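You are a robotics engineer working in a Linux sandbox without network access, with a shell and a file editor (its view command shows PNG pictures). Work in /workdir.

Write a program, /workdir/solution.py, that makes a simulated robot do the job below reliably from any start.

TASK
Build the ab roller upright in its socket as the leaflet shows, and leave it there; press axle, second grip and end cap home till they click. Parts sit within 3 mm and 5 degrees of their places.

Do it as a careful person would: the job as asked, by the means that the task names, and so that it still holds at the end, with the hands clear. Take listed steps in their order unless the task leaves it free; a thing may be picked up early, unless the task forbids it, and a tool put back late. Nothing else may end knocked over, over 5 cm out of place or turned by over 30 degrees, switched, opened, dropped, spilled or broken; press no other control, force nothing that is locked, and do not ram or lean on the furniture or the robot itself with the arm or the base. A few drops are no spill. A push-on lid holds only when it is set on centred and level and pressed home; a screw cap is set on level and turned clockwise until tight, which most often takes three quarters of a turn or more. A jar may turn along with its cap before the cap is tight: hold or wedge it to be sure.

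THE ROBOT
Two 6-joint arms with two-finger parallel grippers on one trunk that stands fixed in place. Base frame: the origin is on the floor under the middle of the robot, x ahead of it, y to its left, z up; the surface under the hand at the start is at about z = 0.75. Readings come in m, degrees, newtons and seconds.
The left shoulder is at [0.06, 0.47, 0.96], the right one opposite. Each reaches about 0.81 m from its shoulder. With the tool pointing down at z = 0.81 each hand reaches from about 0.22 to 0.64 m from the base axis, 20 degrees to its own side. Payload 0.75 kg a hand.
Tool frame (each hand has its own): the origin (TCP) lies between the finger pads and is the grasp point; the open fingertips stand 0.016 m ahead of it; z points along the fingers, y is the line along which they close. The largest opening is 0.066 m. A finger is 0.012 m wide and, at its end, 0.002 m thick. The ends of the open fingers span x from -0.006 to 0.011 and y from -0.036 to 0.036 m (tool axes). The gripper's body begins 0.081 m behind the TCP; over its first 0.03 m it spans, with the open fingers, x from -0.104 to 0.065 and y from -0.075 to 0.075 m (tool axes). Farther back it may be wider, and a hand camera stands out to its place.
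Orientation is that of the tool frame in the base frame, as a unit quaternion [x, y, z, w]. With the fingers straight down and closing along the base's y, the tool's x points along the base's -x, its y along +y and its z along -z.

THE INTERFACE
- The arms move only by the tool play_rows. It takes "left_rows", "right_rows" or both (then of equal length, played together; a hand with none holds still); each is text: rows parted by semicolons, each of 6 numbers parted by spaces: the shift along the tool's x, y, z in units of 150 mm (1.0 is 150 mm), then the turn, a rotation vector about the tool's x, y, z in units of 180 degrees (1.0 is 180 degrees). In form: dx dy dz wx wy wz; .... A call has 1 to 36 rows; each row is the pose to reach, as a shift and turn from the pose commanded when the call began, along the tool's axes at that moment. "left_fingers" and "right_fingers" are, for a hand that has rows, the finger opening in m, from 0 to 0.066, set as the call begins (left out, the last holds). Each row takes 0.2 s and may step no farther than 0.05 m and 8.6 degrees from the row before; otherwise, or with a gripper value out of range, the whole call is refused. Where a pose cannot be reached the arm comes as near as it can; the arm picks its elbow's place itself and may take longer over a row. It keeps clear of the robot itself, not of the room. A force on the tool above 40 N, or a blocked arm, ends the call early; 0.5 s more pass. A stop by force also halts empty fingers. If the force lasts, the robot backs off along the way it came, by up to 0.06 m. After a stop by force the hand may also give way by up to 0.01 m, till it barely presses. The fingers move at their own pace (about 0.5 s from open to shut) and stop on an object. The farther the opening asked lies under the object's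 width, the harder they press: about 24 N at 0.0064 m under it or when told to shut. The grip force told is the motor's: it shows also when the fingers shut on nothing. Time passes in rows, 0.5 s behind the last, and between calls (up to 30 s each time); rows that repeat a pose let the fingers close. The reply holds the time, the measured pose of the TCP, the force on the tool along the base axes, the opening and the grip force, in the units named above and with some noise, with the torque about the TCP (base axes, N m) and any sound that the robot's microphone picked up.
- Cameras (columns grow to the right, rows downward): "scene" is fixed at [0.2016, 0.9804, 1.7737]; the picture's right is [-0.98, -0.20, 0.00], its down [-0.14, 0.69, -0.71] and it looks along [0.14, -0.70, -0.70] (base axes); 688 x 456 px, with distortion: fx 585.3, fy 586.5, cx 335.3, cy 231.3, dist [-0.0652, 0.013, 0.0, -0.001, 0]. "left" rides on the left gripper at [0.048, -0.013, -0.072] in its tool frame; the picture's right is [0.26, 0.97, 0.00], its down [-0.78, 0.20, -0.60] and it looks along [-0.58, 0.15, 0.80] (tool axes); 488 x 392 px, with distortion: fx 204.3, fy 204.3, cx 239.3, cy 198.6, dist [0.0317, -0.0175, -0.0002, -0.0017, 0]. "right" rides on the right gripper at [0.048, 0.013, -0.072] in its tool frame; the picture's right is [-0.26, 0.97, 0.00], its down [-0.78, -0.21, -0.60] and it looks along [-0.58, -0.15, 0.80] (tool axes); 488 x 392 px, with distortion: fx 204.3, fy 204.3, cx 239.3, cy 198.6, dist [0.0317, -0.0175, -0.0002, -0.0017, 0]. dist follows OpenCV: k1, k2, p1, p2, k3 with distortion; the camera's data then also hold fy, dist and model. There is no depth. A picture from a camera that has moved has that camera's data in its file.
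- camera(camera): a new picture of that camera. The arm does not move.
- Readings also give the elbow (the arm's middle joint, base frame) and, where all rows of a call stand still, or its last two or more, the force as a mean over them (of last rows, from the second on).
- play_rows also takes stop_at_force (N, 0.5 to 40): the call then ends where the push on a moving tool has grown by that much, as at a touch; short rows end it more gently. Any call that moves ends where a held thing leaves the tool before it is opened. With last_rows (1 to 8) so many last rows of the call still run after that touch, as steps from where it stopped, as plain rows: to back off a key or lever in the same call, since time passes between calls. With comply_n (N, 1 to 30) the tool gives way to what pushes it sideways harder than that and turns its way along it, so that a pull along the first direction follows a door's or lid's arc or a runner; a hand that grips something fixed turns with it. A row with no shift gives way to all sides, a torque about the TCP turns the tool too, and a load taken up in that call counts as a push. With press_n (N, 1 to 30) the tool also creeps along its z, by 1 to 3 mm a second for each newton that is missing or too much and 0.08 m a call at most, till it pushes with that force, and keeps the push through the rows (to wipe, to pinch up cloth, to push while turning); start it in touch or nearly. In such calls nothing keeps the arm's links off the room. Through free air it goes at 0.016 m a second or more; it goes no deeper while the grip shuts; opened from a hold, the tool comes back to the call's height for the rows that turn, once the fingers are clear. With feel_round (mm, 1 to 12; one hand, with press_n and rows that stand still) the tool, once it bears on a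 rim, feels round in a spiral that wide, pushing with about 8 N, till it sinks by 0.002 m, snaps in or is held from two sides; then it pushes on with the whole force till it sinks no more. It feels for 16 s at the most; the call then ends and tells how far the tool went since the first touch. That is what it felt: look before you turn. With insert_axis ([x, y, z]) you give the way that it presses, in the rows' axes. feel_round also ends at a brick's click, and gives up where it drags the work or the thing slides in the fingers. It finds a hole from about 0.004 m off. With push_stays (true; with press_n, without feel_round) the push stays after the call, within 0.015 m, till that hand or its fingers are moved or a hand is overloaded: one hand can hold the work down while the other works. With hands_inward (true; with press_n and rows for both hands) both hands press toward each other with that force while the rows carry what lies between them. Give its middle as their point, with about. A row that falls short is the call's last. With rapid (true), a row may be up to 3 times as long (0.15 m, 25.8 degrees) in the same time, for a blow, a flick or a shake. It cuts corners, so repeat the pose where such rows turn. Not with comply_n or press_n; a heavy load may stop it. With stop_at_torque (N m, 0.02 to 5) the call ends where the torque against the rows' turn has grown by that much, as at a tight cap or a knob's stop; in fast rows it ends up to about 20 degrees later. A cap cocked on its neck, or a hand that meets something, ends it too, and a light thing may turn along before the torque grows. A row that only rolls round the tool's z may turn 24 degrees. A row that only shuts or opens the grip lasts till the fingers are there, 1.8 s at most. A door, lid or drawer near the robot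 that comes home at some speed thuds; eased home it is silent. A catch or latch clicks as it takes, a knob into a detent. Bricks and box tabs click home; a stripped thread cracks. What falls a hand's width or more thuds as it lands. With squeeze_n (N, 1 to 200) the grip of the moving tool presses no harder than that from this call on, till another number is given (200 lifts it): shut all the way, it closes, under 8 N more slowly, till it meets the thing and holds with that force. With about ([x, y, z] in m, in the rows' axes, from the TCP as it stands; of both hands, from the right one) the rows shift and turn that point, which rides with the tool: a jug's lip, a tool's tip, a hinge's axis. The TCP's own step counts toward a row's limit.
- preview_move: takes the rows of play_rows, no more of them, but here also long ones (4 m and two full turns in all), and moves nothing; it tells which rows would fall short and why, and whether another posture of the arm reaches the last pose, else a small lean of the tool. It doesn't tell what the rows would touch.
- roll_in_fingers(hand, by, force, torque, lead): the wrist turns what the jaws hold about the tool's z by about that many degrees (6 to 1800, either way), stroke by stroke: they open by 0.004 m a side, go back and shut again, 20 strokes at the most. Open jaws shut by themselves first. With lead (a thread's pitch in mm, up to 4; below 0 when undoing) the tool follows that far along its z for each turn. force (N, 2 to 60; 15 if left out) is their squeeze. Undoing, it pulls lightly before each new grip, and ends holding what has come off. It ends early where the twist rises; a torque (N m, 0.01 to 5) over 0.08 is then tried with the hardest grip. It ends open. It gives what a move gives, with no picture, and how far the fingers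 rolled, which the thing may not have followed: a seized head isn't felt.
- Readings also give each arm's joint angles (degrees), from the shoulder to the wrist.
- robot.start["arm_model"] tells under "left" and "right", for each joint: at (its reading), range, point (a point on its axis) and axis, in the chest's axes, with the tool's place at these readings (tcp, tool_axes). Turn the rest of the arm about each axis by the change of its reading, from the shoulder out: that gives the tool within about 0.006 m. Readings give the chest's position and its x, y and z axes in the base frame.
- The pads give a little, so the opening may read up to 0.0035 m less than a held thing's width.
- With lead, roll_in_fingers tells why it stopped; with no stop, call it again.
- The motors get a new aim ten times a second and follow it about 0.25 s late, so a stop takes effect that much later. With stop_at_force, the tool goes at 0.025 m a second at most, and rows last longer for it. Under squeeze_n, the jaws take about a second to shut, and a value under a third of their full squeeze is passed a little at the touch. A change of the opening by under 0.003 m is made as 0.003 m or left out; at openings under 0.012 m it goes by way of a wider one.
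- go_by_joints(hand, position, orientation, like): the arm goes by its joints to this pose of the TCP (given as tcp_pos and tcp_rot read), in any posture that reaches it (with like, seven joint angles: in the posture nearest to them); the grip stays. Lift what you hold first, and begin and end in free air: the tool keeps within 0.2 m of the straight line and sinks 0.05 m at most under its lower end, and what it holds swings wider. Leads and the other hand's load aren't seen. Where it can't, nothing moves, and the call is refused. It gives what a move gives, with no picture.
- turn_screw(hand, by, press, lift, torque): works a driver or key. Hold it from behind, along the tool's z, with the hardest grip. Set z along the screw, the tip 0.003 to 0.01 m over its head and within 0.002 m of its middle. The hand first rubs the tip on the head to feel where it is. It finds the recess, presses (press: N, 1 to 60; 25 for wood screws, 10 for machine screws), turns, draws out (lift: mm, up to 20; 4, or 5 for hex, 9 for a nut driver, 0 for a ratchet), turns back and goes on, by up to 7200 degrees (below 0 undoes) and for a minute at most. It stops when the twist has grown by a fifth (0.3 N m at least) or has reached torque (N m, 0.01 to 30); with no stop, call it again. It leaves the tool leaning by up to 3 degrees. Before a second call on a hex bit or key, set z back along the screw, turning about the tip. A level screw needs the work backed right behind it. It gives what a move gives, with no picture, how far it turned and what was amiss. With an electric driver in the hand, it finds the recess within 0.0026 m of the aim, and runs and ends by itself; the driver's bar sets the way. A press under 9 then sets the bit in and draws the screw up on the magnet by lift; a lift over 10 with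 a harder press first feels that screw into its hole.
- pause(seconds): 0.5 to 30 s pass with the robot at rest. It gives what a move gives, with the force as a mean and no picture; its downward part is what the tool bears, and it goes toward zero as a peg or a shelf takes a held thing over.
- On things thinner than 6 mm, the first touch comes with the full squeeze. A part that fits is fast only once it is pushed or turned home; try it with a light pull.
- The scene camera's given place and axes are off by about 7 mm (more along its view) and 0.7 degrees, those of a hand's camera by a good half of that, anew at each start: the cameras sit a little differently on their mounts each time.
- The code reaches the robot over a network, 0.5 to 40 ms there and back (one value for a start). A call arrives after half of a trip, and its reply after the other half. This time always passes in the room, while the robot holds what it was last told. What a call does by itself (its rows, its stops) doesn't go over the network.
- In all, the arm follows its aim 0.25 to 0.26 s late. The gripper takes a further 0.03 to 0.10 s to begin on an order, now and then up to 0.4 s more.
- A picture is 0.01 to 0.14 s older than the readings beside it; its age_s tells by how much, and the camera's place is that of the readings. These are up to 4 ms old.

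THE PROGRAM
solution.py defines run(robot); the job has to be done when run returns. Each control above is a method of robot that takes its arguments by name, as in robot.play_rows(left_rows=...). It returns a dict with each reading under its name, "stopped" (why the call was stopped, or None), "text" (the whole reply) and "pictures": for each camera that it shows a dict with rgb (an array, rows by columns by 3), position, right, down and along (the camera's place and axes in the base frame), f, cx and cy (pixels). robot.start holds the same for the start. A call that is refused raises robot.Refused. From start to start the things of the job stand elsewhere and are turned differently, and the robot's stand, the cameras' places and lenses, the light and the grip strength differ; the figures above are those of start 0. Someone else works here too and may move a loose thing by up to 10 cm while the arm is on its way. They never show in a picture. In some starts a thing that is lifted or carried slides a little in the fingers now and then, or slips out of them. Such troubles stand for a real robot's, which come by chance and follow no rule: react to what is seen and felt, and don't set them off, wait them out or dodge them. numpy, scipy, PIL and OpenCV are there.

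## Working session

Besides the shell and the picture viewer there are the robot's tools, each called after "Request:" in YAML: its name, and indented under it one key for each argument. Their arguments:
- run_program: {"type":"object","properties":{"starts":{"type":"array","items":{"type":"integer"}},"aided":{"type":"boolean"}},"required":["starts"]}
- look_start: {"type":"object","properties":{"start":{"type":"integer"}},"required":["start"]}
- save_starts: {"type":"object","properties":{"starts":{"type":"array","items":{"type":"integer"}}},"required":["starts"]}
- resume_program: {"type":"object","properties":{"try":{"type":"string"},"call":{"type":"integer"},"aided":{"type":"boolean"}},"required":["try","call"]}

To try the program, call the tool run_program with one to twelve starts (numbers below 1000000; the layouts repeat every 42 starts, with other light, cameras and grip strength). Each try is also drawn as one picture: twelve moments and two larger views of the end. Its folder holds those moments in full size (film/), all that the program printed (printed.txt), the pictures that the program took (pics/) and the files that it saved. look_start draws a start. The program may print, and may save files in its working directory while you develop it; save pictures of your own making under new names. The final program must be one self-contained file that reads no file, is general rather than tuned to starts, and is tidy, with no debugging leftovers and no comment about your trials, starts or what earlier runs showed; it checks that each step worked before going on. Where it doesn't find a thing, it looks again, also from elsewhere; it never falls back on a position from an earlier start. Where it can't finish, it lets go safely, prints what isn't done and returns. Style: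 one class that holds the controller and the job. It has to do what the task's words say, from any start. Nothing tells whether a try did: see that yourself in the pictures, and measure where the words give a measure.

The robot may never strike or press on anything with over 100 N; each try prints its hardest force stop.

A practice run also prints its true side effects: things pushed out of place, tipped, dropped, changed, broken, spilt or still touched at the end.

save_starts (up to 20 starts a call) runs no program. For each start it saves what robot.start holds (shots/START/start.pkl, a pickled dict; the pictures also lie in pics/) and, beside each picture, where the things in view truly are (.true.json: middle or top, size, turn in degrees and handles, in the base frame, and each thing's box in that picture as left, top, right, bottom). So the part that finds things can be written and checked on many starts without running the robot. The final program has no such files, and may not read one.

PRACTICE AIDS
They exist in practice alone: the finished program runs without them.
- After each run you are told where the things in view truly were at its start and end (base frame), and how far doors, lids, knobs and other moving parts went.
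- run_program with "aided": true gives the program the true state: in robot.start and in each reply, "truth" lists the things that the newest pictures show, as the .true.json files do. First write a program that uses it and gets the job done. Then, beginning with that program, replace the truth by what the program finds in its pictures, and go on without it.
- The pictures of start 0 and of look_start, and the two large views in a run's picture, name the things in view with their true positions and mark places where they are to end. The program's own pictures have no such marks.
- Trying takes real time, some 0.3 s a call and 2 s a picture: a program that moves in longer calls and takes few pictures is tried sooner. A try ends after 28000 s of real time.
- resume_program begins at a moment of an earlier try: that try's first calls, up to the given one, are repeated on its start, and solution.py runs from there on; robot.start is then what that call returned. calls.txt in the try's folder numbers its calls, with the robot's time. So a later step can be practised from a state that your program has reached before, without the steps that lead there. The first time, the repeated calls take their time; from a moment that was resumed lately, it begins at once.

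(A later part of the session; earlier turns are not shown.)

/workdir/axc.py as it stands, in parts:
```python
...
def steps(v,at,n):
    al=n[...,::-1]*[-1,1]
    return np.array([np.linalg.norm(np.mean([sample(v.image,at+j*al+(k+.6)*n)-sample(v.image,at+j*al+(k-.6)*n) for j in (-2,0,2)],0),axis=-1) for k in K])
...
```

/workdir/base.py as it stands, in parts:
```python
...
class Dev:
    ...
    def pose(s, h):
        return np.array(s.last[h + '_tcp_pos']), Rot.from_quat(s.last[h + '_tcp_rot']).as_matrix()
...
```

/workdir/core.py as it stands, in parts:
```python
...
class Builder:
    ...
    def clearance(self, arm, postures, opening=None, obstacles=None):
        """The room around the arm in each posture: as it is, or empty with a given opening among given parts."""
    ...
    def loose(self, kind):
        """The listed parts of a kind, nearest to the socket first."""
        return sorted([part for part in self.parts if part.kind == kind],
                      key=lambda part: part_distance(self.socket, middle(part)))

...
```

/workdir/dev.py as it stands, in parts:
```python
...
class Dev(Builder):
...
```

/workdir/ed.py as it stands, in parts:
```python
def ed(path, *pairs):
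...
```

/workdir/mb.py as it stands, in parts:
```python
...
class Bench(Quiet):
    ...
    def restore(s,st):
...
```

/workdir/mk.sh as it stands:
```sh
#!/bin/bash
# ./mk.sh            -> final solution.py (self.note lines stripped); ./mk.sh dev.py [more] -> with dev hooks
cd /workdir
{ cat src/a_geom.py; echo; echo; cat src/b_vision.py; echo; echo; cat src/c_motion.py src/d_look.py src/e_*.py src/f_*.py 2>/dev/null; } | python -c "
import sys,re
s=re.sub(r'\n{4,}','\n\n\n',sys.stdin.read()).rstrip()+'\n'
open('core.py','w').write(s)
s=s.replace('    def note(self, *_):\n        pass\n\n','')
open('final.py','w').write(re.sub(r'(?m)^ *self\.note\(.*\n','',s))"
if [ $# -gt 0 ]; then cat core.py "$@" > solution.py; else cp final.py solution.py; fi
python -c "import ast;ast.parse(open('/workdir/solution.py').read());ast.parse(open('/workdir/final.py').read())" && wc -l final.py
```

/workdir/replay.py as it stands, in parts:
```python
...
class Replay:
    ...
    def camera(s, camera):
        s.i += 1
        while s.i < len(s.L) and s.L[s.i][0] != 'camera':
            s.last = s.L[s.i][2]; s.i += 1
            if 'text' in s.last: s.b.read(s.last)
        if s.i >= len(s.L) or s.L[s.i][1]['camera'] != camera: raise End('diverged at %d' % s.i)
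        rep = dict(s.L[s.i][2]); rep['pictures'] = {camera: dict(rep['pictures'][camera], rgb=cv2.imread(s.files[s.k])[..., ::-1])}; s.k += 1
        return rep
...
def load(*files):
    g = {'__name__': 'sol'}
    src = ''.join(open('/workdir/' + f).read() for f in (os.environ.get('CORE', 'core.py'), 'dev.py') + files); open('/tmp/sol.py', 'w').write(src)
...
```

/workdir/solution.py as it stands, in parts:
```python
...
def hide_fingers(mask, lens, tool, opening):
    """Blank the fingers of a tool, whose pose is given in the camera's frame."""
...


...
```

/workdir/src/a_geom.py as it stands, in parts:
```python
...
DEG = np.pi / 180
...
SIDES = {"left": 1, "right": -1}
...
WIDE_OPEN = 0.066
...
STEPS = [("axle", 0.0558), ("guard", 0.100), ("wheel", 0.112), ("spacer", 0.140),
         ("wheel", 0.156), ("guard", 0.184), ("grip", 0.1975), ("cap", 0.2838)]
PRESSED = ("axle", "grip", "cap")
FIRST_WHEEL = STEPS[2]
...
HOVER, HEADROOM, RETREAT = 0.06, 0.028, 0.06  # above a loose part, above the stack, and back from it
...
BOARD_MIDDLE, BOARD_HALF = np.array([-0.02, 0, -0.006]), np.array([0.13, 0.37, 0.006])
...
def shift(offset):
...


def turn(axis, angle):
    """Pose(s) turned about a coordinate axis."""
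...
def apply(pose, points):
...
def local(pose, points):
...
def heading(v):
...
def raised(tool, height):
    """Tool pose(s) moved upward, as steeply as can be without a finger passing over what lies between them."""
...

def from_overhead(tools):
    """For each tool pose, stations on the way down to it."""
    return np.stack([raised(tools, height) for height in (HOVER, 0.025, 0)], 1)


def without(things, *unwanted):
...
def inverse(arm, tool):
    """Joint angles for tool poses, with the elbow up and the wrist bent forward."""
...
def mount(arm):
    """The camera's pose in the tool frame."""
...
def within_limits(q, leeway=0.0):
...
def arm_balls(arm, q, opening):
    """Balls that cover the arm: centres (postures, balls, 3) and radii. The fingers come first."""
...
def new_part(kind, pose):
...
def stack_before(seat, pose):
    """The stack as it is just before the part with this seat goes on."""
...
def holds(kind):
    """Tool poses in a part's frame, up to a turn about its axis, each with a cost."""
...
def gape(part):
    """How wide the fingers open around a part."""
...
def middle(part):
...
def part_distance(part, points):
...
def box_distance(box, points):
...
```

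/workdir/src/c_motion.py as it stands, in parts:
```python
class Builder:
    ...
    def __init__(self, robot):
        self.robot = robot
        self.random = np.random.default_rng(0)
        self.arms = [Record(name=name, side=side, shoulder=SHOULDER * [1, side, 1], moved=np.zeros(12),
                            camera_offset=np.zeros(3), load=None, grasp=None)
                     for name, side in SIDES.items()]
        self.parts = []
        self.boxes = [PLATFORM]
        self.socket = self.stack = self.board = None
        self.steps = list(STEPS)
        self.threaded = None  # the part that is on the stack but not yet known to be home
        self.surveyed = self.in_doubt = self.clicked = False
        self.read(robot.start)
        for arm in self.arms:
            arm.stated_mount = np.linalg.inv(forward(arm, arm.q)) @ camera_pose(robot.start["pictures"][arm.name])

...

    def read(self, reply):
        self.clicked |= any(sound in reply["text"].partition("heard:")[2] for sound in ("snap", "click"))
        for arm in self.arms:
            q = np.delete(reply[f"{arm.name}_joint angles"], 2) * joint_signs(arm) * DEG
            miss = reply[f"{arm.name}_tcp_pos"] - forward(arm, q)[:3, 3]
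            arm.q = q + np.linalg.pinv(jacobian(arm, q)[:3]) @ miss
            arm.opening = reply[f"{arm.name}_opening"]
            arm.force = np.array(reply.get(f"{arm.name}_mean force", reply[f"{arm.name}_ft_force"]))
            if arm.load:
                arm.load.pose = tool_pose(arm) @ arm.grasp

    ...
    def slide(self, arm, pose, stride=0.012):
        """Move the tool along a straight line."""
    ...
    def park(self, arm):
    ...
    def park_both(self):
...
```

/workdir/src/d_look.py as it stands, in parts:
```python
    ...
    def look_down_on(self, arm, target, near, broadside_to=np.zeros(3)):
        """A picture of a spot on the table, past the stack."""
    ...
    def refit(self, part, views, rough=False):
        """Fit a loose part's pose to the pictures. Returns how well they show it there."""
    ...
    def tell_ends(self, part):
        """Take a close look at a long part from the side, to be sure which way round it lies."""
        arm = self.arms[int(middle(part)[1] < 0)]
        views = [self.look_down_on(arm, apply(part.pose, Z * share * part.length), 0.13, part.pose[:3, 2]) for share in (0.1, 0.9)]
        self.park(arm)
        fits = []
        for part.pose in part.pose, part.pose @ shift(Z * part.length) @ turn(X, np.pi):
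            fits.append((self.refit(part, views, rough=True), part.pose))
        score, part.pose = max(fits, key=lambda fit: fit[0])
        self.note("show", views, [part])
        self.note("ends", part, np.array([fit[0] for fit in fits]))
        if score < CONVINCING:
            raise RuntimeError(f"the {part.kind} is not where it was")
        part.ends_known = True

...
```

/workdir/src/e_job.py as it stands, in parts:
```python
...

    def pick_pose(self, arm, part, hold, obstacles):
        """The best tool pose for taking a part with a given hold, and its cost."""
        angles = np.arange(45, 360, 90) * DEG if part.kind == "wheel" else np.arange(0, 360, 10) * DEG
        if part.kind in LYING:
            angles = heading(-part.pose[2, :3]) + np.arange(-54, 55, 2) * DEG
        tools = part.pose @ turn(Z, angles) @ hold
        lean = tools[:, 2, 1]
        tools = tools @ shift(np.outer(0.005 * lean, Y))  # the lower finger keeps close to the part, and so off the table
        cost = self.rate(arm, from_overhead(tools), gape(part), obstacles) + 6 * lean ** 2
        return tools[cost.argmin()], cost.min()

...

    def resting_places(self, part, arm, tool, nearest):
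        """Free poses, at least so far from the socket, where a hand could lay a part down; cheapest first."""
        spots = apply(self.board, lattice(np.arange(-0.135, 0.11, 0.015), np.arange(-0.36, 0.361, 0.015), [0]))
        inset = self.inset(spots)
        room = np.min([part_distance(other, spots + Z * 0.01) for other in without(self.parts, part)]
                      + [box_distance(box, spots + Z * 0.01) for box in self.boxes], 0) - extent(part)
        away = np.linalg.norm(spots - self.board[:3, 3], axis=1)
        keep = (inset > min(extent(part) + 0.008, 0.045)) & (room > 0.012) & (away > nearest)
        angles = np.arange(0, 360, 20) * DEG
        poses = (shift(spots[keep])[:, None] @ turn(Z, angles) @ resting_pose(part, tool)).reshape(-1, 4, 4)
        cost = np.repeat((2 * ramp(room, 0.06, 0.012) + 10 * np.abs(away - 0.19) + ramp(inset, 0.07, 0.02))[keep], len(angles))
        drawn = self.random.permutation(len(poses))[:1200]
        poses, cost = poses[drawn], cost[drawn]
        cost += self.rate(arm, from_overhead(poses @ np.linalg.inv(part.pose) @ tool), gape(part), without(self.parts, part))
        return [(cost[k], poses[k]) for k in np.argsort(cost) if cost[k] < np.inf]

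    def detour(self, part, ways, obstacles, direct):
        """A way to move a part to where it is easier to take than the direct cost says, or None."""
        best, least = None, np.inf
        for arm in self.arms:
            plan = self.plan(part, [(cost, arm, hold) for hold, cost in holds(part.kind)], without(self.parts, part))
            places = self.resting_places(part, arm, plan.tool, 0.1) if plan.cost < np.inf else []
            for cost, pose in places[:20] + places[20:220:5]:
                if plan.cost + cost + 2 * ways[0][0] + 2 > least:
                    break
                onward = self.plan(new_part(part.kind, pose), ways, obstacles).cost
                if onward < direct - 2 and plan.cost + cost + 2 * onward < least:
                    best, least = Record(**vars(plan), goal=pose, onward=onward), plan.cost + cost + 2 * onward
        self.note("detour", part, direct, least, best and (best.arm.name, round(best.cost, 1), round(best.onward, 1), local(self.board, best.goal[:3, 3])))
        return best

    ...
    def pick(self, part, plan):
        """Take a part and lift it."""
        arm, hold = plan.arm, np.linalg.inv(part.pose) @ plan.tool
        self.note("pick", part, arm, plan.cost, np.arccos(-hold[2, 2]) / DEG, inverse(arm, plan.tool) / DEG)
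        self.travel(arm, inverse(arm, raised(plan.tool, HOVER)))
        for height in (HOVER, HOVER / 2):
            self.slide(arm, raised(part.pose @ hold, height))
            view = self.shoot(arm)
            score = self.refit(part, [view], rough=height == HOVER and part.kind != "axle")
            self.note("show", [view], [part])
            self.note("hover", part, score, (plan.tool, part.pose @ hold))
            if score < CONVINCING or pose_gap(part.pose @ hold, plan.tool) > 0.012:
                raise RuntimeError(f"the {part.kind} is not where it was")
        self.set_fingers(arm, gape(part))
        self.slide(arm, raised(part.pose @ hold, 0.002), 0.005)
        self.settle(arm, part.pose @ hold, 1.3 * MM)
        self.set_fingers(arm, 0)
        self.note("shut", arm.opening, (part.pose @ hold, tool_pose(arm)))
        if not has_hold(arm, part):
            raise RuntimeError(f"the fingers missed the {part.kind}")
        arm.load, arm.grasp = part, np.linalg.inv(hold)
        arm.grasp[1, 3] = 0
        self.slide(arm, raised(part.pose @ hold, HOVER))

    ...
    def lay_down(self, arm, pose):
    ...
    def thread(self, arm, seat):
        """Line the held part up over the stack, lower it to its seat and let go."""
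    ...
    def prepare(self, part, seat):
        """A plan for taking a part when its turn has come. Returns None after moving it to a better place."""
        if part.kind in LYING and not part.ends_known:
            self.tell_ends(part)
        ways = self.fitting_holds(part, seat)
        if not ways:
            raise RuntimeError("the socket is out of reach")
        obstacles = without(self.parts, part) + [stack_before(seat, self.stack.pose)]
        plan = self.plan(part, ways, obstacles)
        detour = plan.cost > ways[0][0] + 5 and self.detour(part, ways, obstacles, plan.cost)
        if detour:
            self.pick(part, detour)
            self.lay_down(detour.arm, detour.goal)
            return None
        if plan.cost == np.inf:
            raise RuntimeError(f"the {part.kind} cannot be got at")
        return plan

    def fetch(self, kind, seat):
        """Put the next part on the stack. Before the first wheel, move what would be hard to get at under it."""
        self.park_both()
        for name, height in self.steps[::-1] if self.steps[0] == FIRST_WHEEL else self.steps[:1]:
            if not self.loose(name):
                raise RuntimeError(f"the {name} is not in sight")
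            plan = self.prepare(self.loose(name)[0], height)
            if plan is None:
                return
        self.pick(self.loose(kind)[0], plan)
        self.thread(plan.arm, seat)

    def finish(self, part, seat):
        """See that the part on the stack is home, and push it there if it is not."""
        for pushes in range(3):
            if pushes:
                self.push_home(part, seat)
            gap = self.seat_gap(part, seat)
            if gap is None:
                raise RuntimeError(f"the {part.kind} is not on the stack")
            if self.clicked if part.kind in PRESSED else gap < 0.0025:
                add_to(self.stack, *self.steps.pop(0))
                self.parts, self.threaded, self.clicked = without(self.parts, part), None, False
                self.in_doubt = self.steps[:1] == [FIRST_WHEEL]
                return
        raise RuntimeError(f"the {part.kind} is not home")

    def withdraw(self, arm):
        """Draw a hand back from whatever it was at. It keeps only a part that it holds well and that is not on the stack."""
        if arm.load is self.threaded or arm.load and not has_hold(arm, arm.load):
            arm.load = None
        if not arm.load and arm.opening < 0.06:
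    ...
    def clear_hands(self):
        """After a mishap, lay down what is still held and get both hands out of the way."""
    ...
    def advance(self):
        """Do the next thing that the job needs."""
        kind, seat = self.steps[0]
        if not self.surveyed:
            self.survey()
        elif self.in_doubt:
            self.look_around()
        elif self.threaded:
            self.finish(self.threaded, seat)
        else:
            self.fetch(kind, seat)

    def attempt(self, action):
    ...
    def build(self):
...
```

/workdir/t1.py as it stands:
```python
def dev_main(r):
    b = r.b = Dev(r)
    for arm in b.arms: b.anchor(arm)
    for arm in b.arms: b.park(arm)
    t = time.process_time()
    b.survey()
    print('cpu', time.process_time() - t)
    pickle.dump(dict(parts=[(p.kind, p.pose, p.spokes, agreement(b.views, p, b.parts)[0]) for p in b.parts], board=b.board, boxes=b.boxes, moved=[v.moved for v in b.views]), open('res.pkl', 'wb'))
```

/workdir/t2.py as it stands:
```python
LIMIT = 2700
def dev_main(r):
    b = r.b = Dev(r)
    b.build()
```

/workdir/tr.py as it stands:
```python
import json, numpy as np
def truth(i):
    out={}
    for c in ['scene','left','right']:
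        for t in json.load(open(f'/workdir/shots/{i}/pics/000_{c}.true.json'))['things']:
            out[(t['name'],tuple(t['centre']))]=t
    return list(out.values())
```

```bash
cd /workdir && cat > g28.py <<'E'
from mb import *
b=Bench('runs/023_start28')
st=[s for s in b.S if s['what']=='look'][2]; b.restore(st); p=b.loose('spacer')[0]
print([ (q.kind,(local(b.board,middle(q))*1000).round()) for q in b.parts])
for arm in b.arms:
  rows=[]
  for hold,cost in holds('spacer'):
    A=np.arange(0,360,3); tools=p.pose@turn(Z,A*DEG)@hold; q=inverse(arm,tools)
    for k in np.flatnonzero(within_limits(q,5*DEG)):
        (c,),r=arm_balls(arm,q[k],gape(p))
        G={'board':np.where(r<.01,1,box_distance((b.board@shift(BOARD_MIDDLE),BOARD_HALF),c)-r)}
        for i,bx in enumerate(b.boxes): G['box%d'%i]=box_distance(bx,c)-r
        for o in without(b.parts,p): G[o.kind]=part_distance(o,c)-r
        w=min(G,key=lambda k:G[k].min()); cl=b.clearance(arm,inverse(arm,from_overhead(tools[k:k+1])[0]),gape(p),without(b.parts,p))*1000
        rows.append((cl.min(),*cl,heading(tools[k,:3,2])/DEG,np.arccos(-hold[2,2])/DEG,cost,*(q[k]/DEG),w,int(G[w].argmin()),round(G[w].min()*1000)))
  for r in sorted(rows,key=lambda r:-r[3])[:10]: print(arm.name,np.round(r[:-3],1),r[-3:])
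E
python g28.py
```

```text
[('socket', array([-0.,  0., 17.])), ('stack', array([ -0.,   1., 121.])), ('wheel', array([ 46., 333.,  14.])), ('spacer', array([-67.,  26.,   8.])), ('cap', array([-105., -145.,    7.])), ('guard', array([-98., 220.,   6.])), ('grip', array([ 105., -100.,   16.]))]
left [  -2.6   -2.6    9.3   -0.8  -65.8   45.     4.6  -61.8   31.5  117.5 -168.4   14.4  171.9] ('box3', 13, -1)
left [  -1.7    1.1   13.1   -1.7  -59.8   45.     4.6  -64.3   31.5  117.5  167.3   14.5 -170.6] ('box0', 18, -2)
left [  -1.8    8.5   -1.1   -1.8  -35.9   40.     3.8  -72.    33.1  109.7   83.2   22.5 -111.6] ('stack', 25, -2)
left [  -1.9    7.2    2.1   -1.9  -38.9   40.     3.8  -71.1   32.6  110.7   87.1   20.2 -112.5] ('stack', 25, -2)
left [  -1.9    5.8    5.5   -1.9  -41.9   40.     3.8  -70.2   32.2  111.6   91.5   17.9 -113.8] ('stack', 25, -2)
left [  -2.     4.5    9.2   -2.   -44.9   40.     3.8  -69.3   31.9  112.3   96.6   15.6 -115.8] ('stack', 25, -2)
left [  -2.1    3.1   13.    -2.1  -47.9   40.     3.8  -68.3   31.6  113.   102.6   13.4 -118.7] ('stack', 25, -2)
left [  -2.2    1.8   12.2   -2.2  -50.8   40.     3.8  -67.3   31.3  113.5  110.2   11.2 -123. ] ('stack', 25, -2)
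left [  -4.8   -4.8    7.4   -2.3  -68.8   45.     4.6  -60.5   31.5  117.3 -156.7   14.9  163.6] ('box3', 13, -2)
left [  -2.3    0.4   10.5   -2.3  -53.8   40.     3.8  -66.3   31.1  113.9  120.     9.2 -129.6] ('stack', 25, -2)
right [ -1.8   8.5  -1.1  -1.8 -35.9  40.    3.8  77.8  63.4  46.4 -36.3  89.3 120.6] ('stack', 25, -2)
right [ -1.9   7.2   2.1  -1.9 -38.9  40.    3.8  77.5  65.5  42.1 -35.4  92.5 121.4] ('stack', 25, -2)
right [ -1.9   5.8   5.5  -1.9 -41.9  40.    3.8  77.2  67.8  37.3 -34.6  96.  122.1] ('stack', 25, -2)
right [ -2.    4.5   9.2  -2.  -44.9  40.    3.8  76.8  70.7  31.5 -33.9  99.9 122.6] ('stack', 25, -2)
right [ -2.1   3.1  13.   -2.1 -47.9  40.    3.8  76.4  74.6  23.6 -33.5 104.6 122.5] ('stack', 25, -2)
right [ -4.1   4.    7.9  -4.1 -38.9  35.    3.4  76.2  62.1  46.6 -31.6  88.2 121. ] ('stack', 25, -4)
right [ -4.1   2.7  10.9  -4.1 -41.9  35.    3.4  75.9  63.9  42.9 -30.7  91.2 122.3] ('stack', 25, -4)
right [ -4.1   5.4   5.1  -4.1 -35.9  35.    3.4  76.4  60.4  50.1 -32.4  85.4 119.7] ('stack', 25, -4)
right [ -4.1   1.3   9.4  -4.1 -44.9  35.    3.4  75.6  66.   38.8 -29.9  94.3 123.5] ('stack', 25, -4)
right [ -4.1   6.7   2.5  -4.1 -32.9  35.    3.4  76.6  58.8  53.3 -33.3  82.6 118.4] ('stack', 25, -4)
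```

```bash
cd /workdir && cat mb.py | head -40; cat replay.py | head -30; python - <<'E'
import pickle
S=pickle.load(open('/workdir/runs/023_start28/states.pkl','rb')); print([(s['what'],s['call']) for s in S][:30])
E
```

```text
"""measure benchmark: python mb.py kinds runs... ; error of (part middle - stack axis) against truth, plain and from perturbed priors"""
from vw import *
import copy
class Bench(Quiet):
        s.r=r=Replay(os.path.abspath(path)); r.b=s; Quiet.__init__(s,r); s.L=r.L
        s.shots=[i for i,e in enumerate(r.L) if e[0]=='camera']; s.S=pickle.load(open(path+'/states.pkl','rb'))
    def keep(s,*a,**k): pass
    def restore(s,st):
        st=copy.deepcopy(st)
        for a,d in zip(s.arms,st['arms']): vars(a).update(d)
        for k in 'parts boxes socket stack board steps threaded clicked'.split(): setattr(s,k,st[k])
        for p in s.parts:
            vars(p).setdefault('ends_known',False)
            if p is s.stack: p.profile=stack_before(s.steps[0][1],p.pose).profile
            else: p.profile=segments(p.kind)
        s.seek(st['call']); return st
    def seek(s,call):
        s.r.i=call; s.r.k=sum(i<=call for i in s.shots); s.read(next(e[2] for e in s.L[call::-1] if 'left_opening' in e[2]))
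    def truth(s,call,kind):
        T=[t for j in s.shots if call<j<=s.r.i for t in s.L[j][2].get('truth',[])]
        held=max([t for t in T if KIND.get(t['name'])==kind],key=lambda t:t['centre'][2],default=None)
        base={'axle':'capped roller grip','cap':'bare roller grip'}.get(kind,'roller axle')
        B=[t for t in T+[t for j in s.shots[::-1] if j<=call for t in s.L[j][2].get('truth',[])] if t['name']==base][0]
        return held,B
    def error(s,arm,call,base):
        held,B=s.truth(call,arm.load.kind)
        if not held: return np.full(4,np.nan)
        e=(middle(arm.load)-apply(base,Z*(B['centre'][2]-BOARD_Z)))-(np.array(held['centre'])-B['centre'])
        t=held['tilt']; return np.r_[e*1000,np.arccos(arm.load.pose[2,2])/DEG-min(t,180-t)]
if __name__=='__main__':
    kinds=sys.argv[1].split(','); rng=np.random.default_rng(0); N=int(os.environ.get('N',3)); allE=[]
    for path in sys.argv[2:]:
        b=Bench(path); prev=None
        for st in b.S:
            if st['what']!='measure': prev=None; continue
            b.restore(st); arm=b.arms[st['arm']=='right']
            if arm.load.kind not in kinds and kinds!=['all']: continue
            if prev is not None: arm.grasp,b.stack.pose=prev; b.seek(st['call'])
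            g0,s0=arm.grasp,b.stack.pose; out=[]
"""python -i replay.py RUN [t1.py] : replays a run's log with the current code. Tolerant: motion replies are taken in order up to the next picture."""
import sys, pickle, glob, cv2, os
class Refused(Exception): pass
class End(BaseException): pass
class Replay:
    Refused = Refused
    def __init__(s, run):
        s.run = run; s.L = pickle.load(open(f'{run}/log.pkl', 'rb')); s.i = 0
        s.files = [f for f in sorted(glob.glob(f'{run}/pics/*.png'), key=lambda f: int(os.path.basename(f).split('_')[0])) if not os.path.basename(f).startswith('000')]; s.k = 0
        s.start = s.last = s.L[0][2]
    @property
    def log(s): return s.L[:s.i + 1]
    def camera(s, camera):
        s.i += 1
        while s.i < len(s.L) and s.L[s.i][0] != 'camera':
            s.last = s.L[s.i][2]; s.i += 1
            if 'text' in s.last: s.b.read(s.last)
        if s.i >= len(s.L) or s.L[s.i][1]['camera'] != camera: raise End('diverged at %d' % s.i)
        rep = dict(s.L[s.i][2]); rep['pictures'] = {camera: dict(rep['pictures'][camera], rgb=cv2.imread(s.files[s.k])[..., ::-1])}; s.k += 1
        return rep
    def move(s, **kw):
        if s.i + 1 >= len(s.L): raise End('end')
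        if s.L[s.i + 1][0] != 'camera':
            s.i += 1
            if 'refused' in s.L[s.i][2]: raise Refused(s.L[s.i][2]['refused'])
            s.last = s.L[s.i][2]
        return s.last
    play_rows = go_by_joints = pause = move
def load(*files):
    g = {'__name__': 'sol'}
[('pick', 82), ('measure', 96), ('measure', 105), ('measure', 112), ('seat', 130), ('pick', 135), ('measure', 151), ('measure', 157), ('measure', 164), ('seat', 173), ('look', 175), ('pick', 202), ('measure', 217), ('measure', 224), ('measure', 230), ('seat', 246), ('pick', 250), ('look', 263), ('look', 291), ('look', 318), ('look', 345), ('look', 370), ('look', 397), ('look', 425), ('look', 452), ('look', 479), ('look', 503), ('look', 528)]
```

```bash
cd /workdir && python - <<'E'
from ed import ed
ed('src/a_geom.py','''def from_overhead(tools):
    """For each tool pose, stations on the way down to it."""
    return np.stack([raised(tools, height) for height in (HOVER, 0.025, 0)], 1)''','''def from_overhead(tools, start=HOVER):
    """For each tool pose, stations on the way down to it."""
    return np.stack([raised(tools, height) for height in (start, 0.025, 0)], 1)''')
ed('src/c_motion.py','''        self.surveyed = self.in_doubt = self.clicked = False
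''','''        self.surveyed = self.in_doubt = self.clicked = self.unstacking = False
''')
ed('src/e_job.py','''    def pick_pose(self''','''    def lift(self, part):
        """How far a part has to be raised to be free."""
        return self.stack.length + HEADROOM - self.steps[0][1] if part is self.threaded else HOVER

    def pick_pose(self''',
'from_overhead(tools), gape','from_overhead(tools, self.lift(part)), gape',
'raised(plan.tool, HOVER)','raised(plan.tool, self.lift(part))',
'self.slide(arm, raised(part.pose @ hold, HOVER))','self.slide(arm, raised(part.pose @ hold, self.lift(part)), 0.006)',
('        detour = plan.cost > ways[0][0] + 5','    def finish('),'''        detour = plan.cost > ways[0][0] + 5 and self.detour(part, ways, obstacles, plan.cost)
        if not detour:
            return plan
        self.pick(part, detour)
        self.lay_down(detour.arm, detour.goal)
        return None

    def fetch(self, kind, seat):
        """Put the next part on the stack. Before the first wheel, move what would be hard to get at under it."""
        self.park_both()
        for name, height in self.steps[::-1] if self.steps[0] == FIRST_WHEEL else self.steps[:1]:
            if not self.loose(name):
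                raise RuntimeError(f"the {name} is not in sight")
            part = self.loose(name)[0]
            plan = self.prepare(part, height)
            if plan is None:
                return
        if plan.cost == np.inf:
            self.make_room(part)
        else:
            self.pick(part, plan)
            self.thread(plan.arm, seat)

    def any_plan(self, part, obstacles):
        """The best way to take a part, whether or not it could be fitted from that hold."""
        return self.plan(part, [(cost, arm, hold) for hold, cost in holds(part.kind) for arm in self.arms], obstacles)

    def clear_away(self, part):
        """Take a part that is in the way, and lay it down where there is room."""
        plan = self.any_plan(part, without(self.parts, part))
        if plan.cost == np.inf:
            raise RuntimeError(f"the {part.kind} is in the way and cannot be got at")
        self.pick(part, plan)
        self.threaded = None
        self.clear_hands()

    def make_room(self, part):
        """Open a way to a part: move its nearest neighbour, or begin to take off the wheels above it."""
        neighbours = sorted(without(self.parts, part, self.socket, self.stack),
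                            key=lambda other: part_distance(other, middle(part)))
        fitted = STEPS[:-len(self.steps)]
        if neighbours and self.any_plan(part, without(self.parts, part, *neighbours[:2])).cost < np.inf:
            self.clear_away(neighbours[0])
        elif FIRST_WHEEL in fitted and fitted[-1][0] not in PRESSED and self.any_plan(part, [self.socket]).cost < np.inf:
            self.unstacking = True
        else:
            raise RuntimeError(f"the {part.kind} cannot be got at")

    def unstack(self):
        """Take the top part off the axle again."""
        self.park_both()
        kind, seat = STEPS[-len(self.steps) - 1]
        part, rest = new_part(kind, self.stack.pose @ shift(Z * seat)), stack_before(seat, self.stack.pose)
        self.parts, self.stack, self.threaded = without(self.parts, self.stack) + [rest, part], rest, part
        self.steps.insert(0, (kind, seat))
        self.unstacking = self.steps[0] != FIRST_WHEEL
        arm = self.nearer_arm(part)
        self.refit(part, [self.look_down_on(arm, apply(rest.pose, Z * rest.length), 0.12)], rough=True)
        self.park(arm)
        self.clear_away(part)

''',
'''        else:
            self.fetch(kind, seat)''','''        elif self.unstacking:
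            self.unstack()
        else:
            self.fetch(seat)''',
'def fetch(self, kind, seat):','def fetch(self, seat):',
'''        kind, seat = self.steps[0]
        if not self.surveyed:''','''        _, seat = self.steps[0]
        if not self.surveyed:''')
ed('src/d_look.py','arm = self.arms[int(middle(part)[1] < 0)]','arm = self.nearer_arm(part)')
ed('src/c_motion.py','''    def read(self''','''    def nearer_arm(self, part):
        return self.arms[int(middle(part)[1] < 0)]

    def read(self''')
E
cat ed.py; sed -n '/def prepare/,/def withdraw/p' src/e_job.py | head -30; sed -n '/def unstack/,/def withdraw/p' src/e_job.py
cat > mkres.py <<'E'
"""python mkres.py RUN CALL [python statements run on b before build] : build a solution.py that resumes from a saved state"""
import sys,pickle,base64,zlib,os
run,call=sys.argv[1],int(sys.argv[2])
st=[s for s in pickle.load(open(run+'/states.pkl','rb')) if s['call']==call][0]
open('t5.py','w').write('''LIMIT = 2700
def dev_main(r):
    import base64, zlib
    r.start['pictures'] = {n: r.camera(camera=n)['pictures'][n] for n in SIDES}
    b = r.b = Dev(r)
    st = pickle.loads(zlib.decompress(base64.b64decode(%r)))
    for a, d in zip(b.arms, st['arms']): vars(a).update(d)
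    for k in 'parts boxes socket stack board steps threaded clicked'.split(): setattr(b, k, st[k])
    b.surveyed, b.in_doubt = True, st['what'] == 'look'
    for a in b.arms:
        a.window = np.ones((392, 488), np.float32); hide_fingers(a.window, a.lens, np.linalg.inv(mount(a)), WIDE_OPEN); a.window[:3] = a.window[-3:] = a.window[:, :3] = a.window[:, -3:] = 0
%s
    b.build()
'''%(base64.b64encode(zlib.compress(pickle.dumps(st))).decode(),'\n'.join('    '+l for a in sys.argv[3:] for l in a.split('\n'))))
os.system('./mk.sh dev.py t5.py')
E
python mkres.py runs/023_start28 263 "globals()['MOST_ACTIONS']=10"
```

```text
def ed(path, *pairs):
    s = open('/workdir/' + path).read()
    for a, b in zip(pairs[::2], pairs[1::2]):
        if isinstance(a, tuple):
            assert s.count(a[0]) == 1, (path, s.count(a[0]), a[0])
            i = s.index(a[0]); j = s.index(a[1], i) if a[1] else len(s)
            s = s[:i] + b + s[j:]
        else:
            assert s.count(a) == 1, (path, s.count(a), a)
            s = s.replace(a, b)
    open('/workdir/' + path, 'w').write(s)
    def prepare(self, part, seat):
        """A plan for taking a part when its turn has come. Returns None after moving it to a better place."""
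        if part.kind in LYING and not part.ends_known:
            self.tell_ends(part)
        ways = self.fitting_holds(part, seat)
        if not ways:
            raise RuntimeError("the socket is out of reach")
        obstacles = without(self.parts, part) + [stack_before(seat, self.stack.pose)]
        plan = self.plan(part, ways, obstacles)
        detour = plan.cost > ways[0][0] + 5 and self.detour(part, ways, obstacles, plan.cost)
        if not detour:
            return plan
        self.pick(part, detour)
        self.lay_down(detour.arm, detour.goal)
        return None

    def fetch(self, seat):
        """Put the next part on the stack. Before the first wheel, move what would be hard to get at under it."""
        self.park_both()
        for name, height in self.steps[::-1] if self.steps[0] == FIRST_WHEEL else self.steps[:1]:
            if not self.loose(name):
                raise RuntimeError(f"the {name} is not in sight")
            part = self.loose(name)[0]
            plan = self.prepare(part, height)
            if plan is None:
                return
        if plan.cost == np.inf:
            self.make_room(part)
        else:
            self.pick(part, plan)
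    def unstack(self):
        """Take the top part off the axle again."""
        self.park_both()
        kind, seat = STEPS[-len(self.steps) - 1]
        part, rest = new_part(kind, self.stack.pose @ shift(Z * seat)), stack_before(seat, self.stack.pose)
        self.parts, self.stack, self.threaded = without(self.parts, self.stack) + [rest, part], rest, part
        self.steps.insert(0, (kind, seat))
        self.unstacking = self.steps[0] != FIRST_WHEEL
        arm = self.nearer_arm(part)
        self.refit(part, [self.look_down_on(arm, apply(rest.pose, Z * rest.length), 0.12)], rough=True)
        self.park(arm)
        self.clear_away(part)

    def finish(self, part, seat):
        """See that the part on the stack is home, and push it there if it is not."""
        for pushes in range(3):
            if pushes:
                self.push_home(part, seat)
            gap = self.seat_gap(part, seat)
            if gap is None:
                raise RuntimeError(f"the {part.kind} is not on the stack")
            if self.clicked if part.kind in PRESSED else gap < 0.0025:
                add_to(self.stack, *self.steps.pop(0))
                self.parts, self.threaded, self.clicked = without(self.parts, part), None, False
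                self.in_doubt = self.steps[:1] == [FIRST_WHEEL]
                return
        raise RuntimeError(f"the {part.kind} is not home")

    def withdraw(self, arm):
1662 final.py
```

```bash
cd /workdir && python - <<'E'
from ed import ed
ed('src/e_job.py',('        """Open a way to a part','        elif FIRST_WHEEL in fitted'),'''        """Open a way to a part: move the one that blocks it, or begin to take off the wheels above it."""
        fitted = STEPS[:-len(self.steps)]
        blockers = [other for other in without(self.parts, part, self.socket, self.stack)
                    if self.any_plan(part, without(self.parts, part, other)).cost < np.inf]
        if blockers:
            self.clear_away(min(blockers, key=lambda other: part_distance(other, middle(part))))
''',
'''            plan = self.plan(part, [(cost, arm, hold) for hold, cost in holds(part.kind)], without(self.parts, part))
''','''            plan = self.any_plan(part, without(self.parts, part), [arm])
''',
('    def any_plan(self','    def clear_away'),'',
'    def resting_places(self','''    def any_plan(self, part, obstacles, arms=None):
        """The best way to take a part, whether or not it could be fitted from that hold."""
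        ways = [(cost, arm, hold) for hold, cost in holds(part.kind) for arm in arms or self.arms]
        return self.plan(part, ways, obstacles)

    def resting_places(self''')
E
python mkres.py runs/023_start28 263 "globals()['MOST_ACTIONS']=9"
```

```text
1663 final.py
```

Request:
resume_program:
  try: "023_start28"
  call: 263
  aided: true

```text
start 28: the program ran to its end; ended at 1130 s after 217 calls; force stops 0; side effects: none; picture: runs/024_start28/film.png
truly, at the start (base frame, m): hand guard middle [0.294, 0.21, 0.768], turned -26.0 degrees; roller wheel middle [0.454, 0.299, 0.776], turned -108.0 degrees; wheel spacer middle [0.304, 0.09, 0.77], turned 166.0 degrees; roller wheel middle [0.369, -0.296, 0.776], turned -27.0 degrees; hand guard middle [0.332, -0.104, 0.768], turned -21.0 degrees; roller axle middle [0.248, -0.001, 0.78], turned 171.0 degrees; bare roller grip middle [0.444, -0.139, 0.778], turned -97.0 degrees; grip end cap middle [0.23, -0.15, 0.769], turned 179.0 degrees; capped roller grip middle [0.356, -0.023, 0.812], turned -99.0 degrees; ab roller board middle [0.337, -0.02, 0.773], turned -99.0 degrees; ab roller leaflet middle [0.661, -0.072, 0.883], turned -101.0 degrees
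truly, at the end (base frame, m): hand guard middle [0.294, 0.21, 0.768], turned -26.0 degrees; roller wheel middle [0.356, -0.023, 0.932], turned 123.0 degrees; roller wheel middle [0.356, -0.024, 0.888], turned 79.0 degrees; roller axle middle [0.356, -0.023, 0.911], turned 129.0 degrees; bare roller grip middle [0.444, -0.139, 0.778], turned -97.0 degrees; grip end cap middle [0.23, -0.15, 0.769], turned 179.0 degrees
```

```bash
cd /workdir && python sm.py runs/024*; grep -E "pick|hover|shut" runs/024_start28/dev.txt | head -8 | cut -c1-200; python lg.py 2>&1 | head -3; cat lg.py | head -20
```

```text
024_start28 >sp-none #27 wh:R40/0.4 ends[0.96 0.82] >sp #57 sp:L30/1.2 #77 wh:R40/0.7 =0.1(0.88) #126 sp:L30/0.4 =0.2(0.72) #169 wh:L40/0.5 |Not done. Still to be fitted: wheel, guard, grip, cap |real 395 cpu 31 mem 376
#27 pick wheel [354.6 -21.1 888.3] ax [-0.1  0.2 89.8] right 0.4485 40 [ 49.26  21.29 100.18  42.36  30.16 -64.05]
  [o001] #30 hover wheel [354.5 -21.4 888.1] ax [-0.2  0.1 89.8] 0.8768 [-0.02 -0.25 -0.15  0.11 -0.09  0.78]
  [o002] #32 hover wheel [354.4 -21.2 888. ] ax [-0.2  0.2 89.7] 0.8565 [-0.17 -0.04 -0.23 -0.04 -0.08 -0.08]
#35 shut 0.036 [ 1.37  0.06 -0.49 -0.    0.03 -0.34]
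#57 pick spacer [292.7  14.3 770.3] ax [-0.1  0.  89.9] left 1.206 30 [-68.45  33.45 103.78  42.09  20.86 -65.3 ]
  [o004] #61 hover spacer [292.6  14.9 770.2] ax [-0.1 -0.  89.9] 0.8705 [-0.07  0.55 -0.14  0.05 -0.02  0.  ]
  [o005] #63 hover spacer [292.8  15.  769.5] ax [-0.  -0.1 89.9] 0.8348 [ 0.15  0.7  -0.8   0.1   0.04  0.  ]
#68 shut 0.0307 [ 1.01  0.02  0.68 -0.02 -0.26 -0.03]
Traceback (most recent call last):
  File "/workdir/lg.py", line 2, in <module>
    L=pickle.load(open(sys.argv[1]+'/log.pkl','rb'))
import sys,pickle
L=pickle.load(open(sys.argv[1]+'/log.pkl','rb'))
base=set(L[0][2])|{'taken','truth'}
for i,e in enumerate(L):
    r=e[2]
    ex=[l for l in r.get('text','').split('\n') if not l.startswith(('t:','left','right','chest','taken')) and l.strip()]
    if (ex or r.get('stopped')) and i and e[0]!='camera': print(i,e[0],r.get('t'),r.get('stopped'),ex)
if len(sys.argv)>2:
    last=None
    for i,e in enumerate(L):
        t=[(t['centre'],t['yaw'],t['tilt']) for t in e[2].get('truth',[]) if sys.argv[2] in t['name']]
        if t!=last and t: print(i,e[0],t); last=t
```

View /workdir/runs/024_start28/film.png

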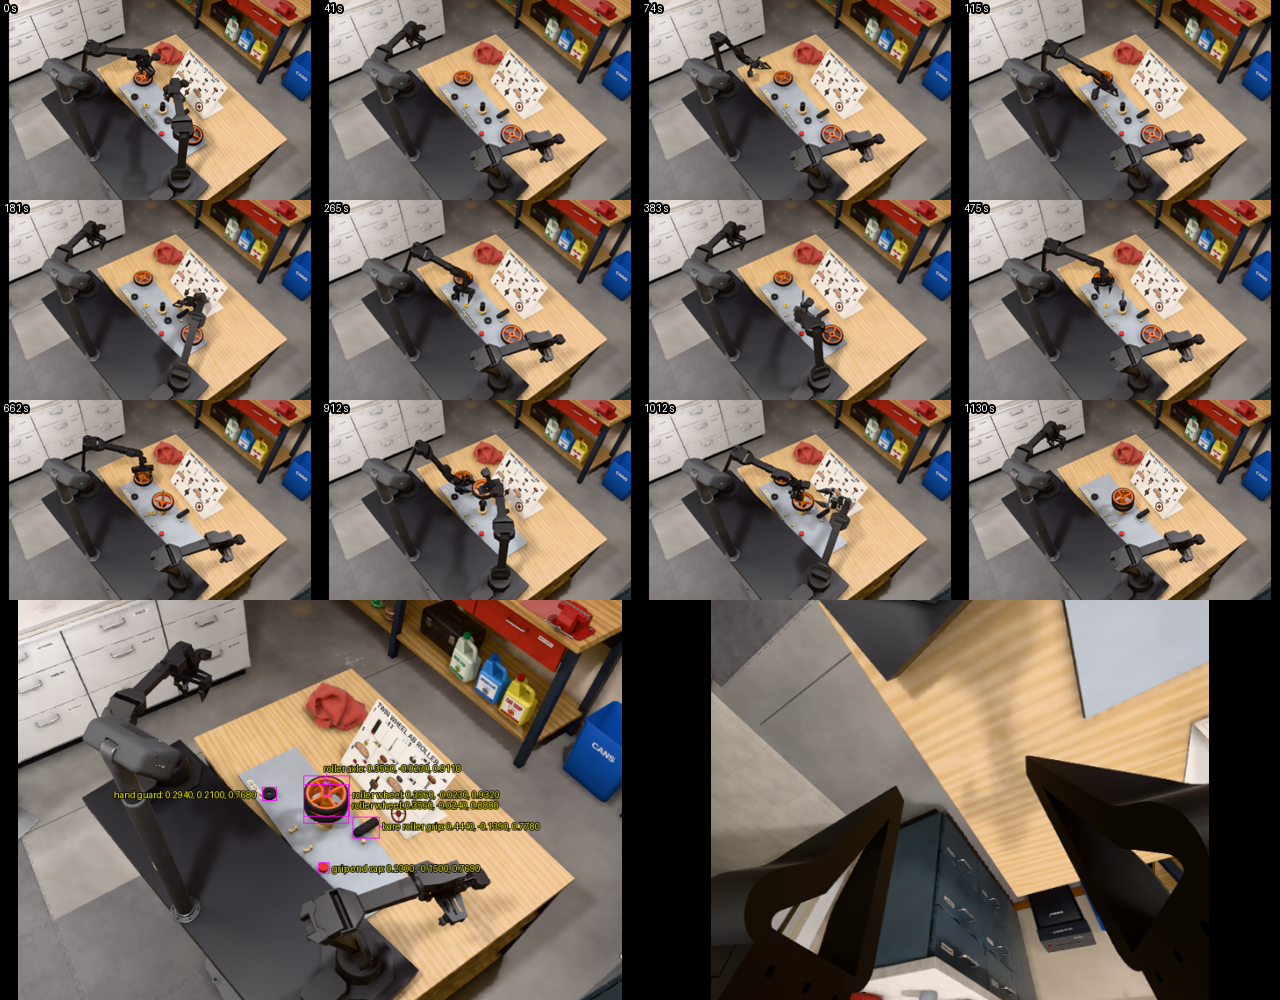

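```bash
cd /workdir && ./mk.sh dev.py t2.py
timeout 300 python dry.py 32 35 36 5
```

```text
1663 final.py
32 ok 766s cpu22 ax:R70/0.4 gu:L35/0.4 >(9) sp:L35/0.7 wh:R40/0.7 sp:L30/0.6 wh:L40/0.4 gu:L35/0.3 gr:R70/0.9 w32,0.9 ca:R30/0.5
35 ok 731s cpu19 ax:R70/0.4 gu:R35/0.5 wh:L45/1.5 sp:R35/0.8 wh:R40/0.5 gu:L40/4.3 gr:L60/1.3 ca:R30/0.3
36 ok 808s cpu21 ax:R70/1.4 gu:R35/0.8 >(7) sp:L30/0.1 wh:R40/0.5 sp:R30/0.5 wh:R40/0.8 gu:R30/1.5 gr:R70/0.5 ca:R10/3.2
5 ok 917s cpu25 ax:R70/0.5 w29,0.7 gu:R35/0.7 >(9) gr:R60/1.3 >(inf) gu:L35/0.1 wh:R40/0.7 sp:R30/0.4 >(inf) wh:L40/0.3 wh:R40/0.5 gu:R35/0.7 gr:R70/0.5 ca:R30/0.4
```

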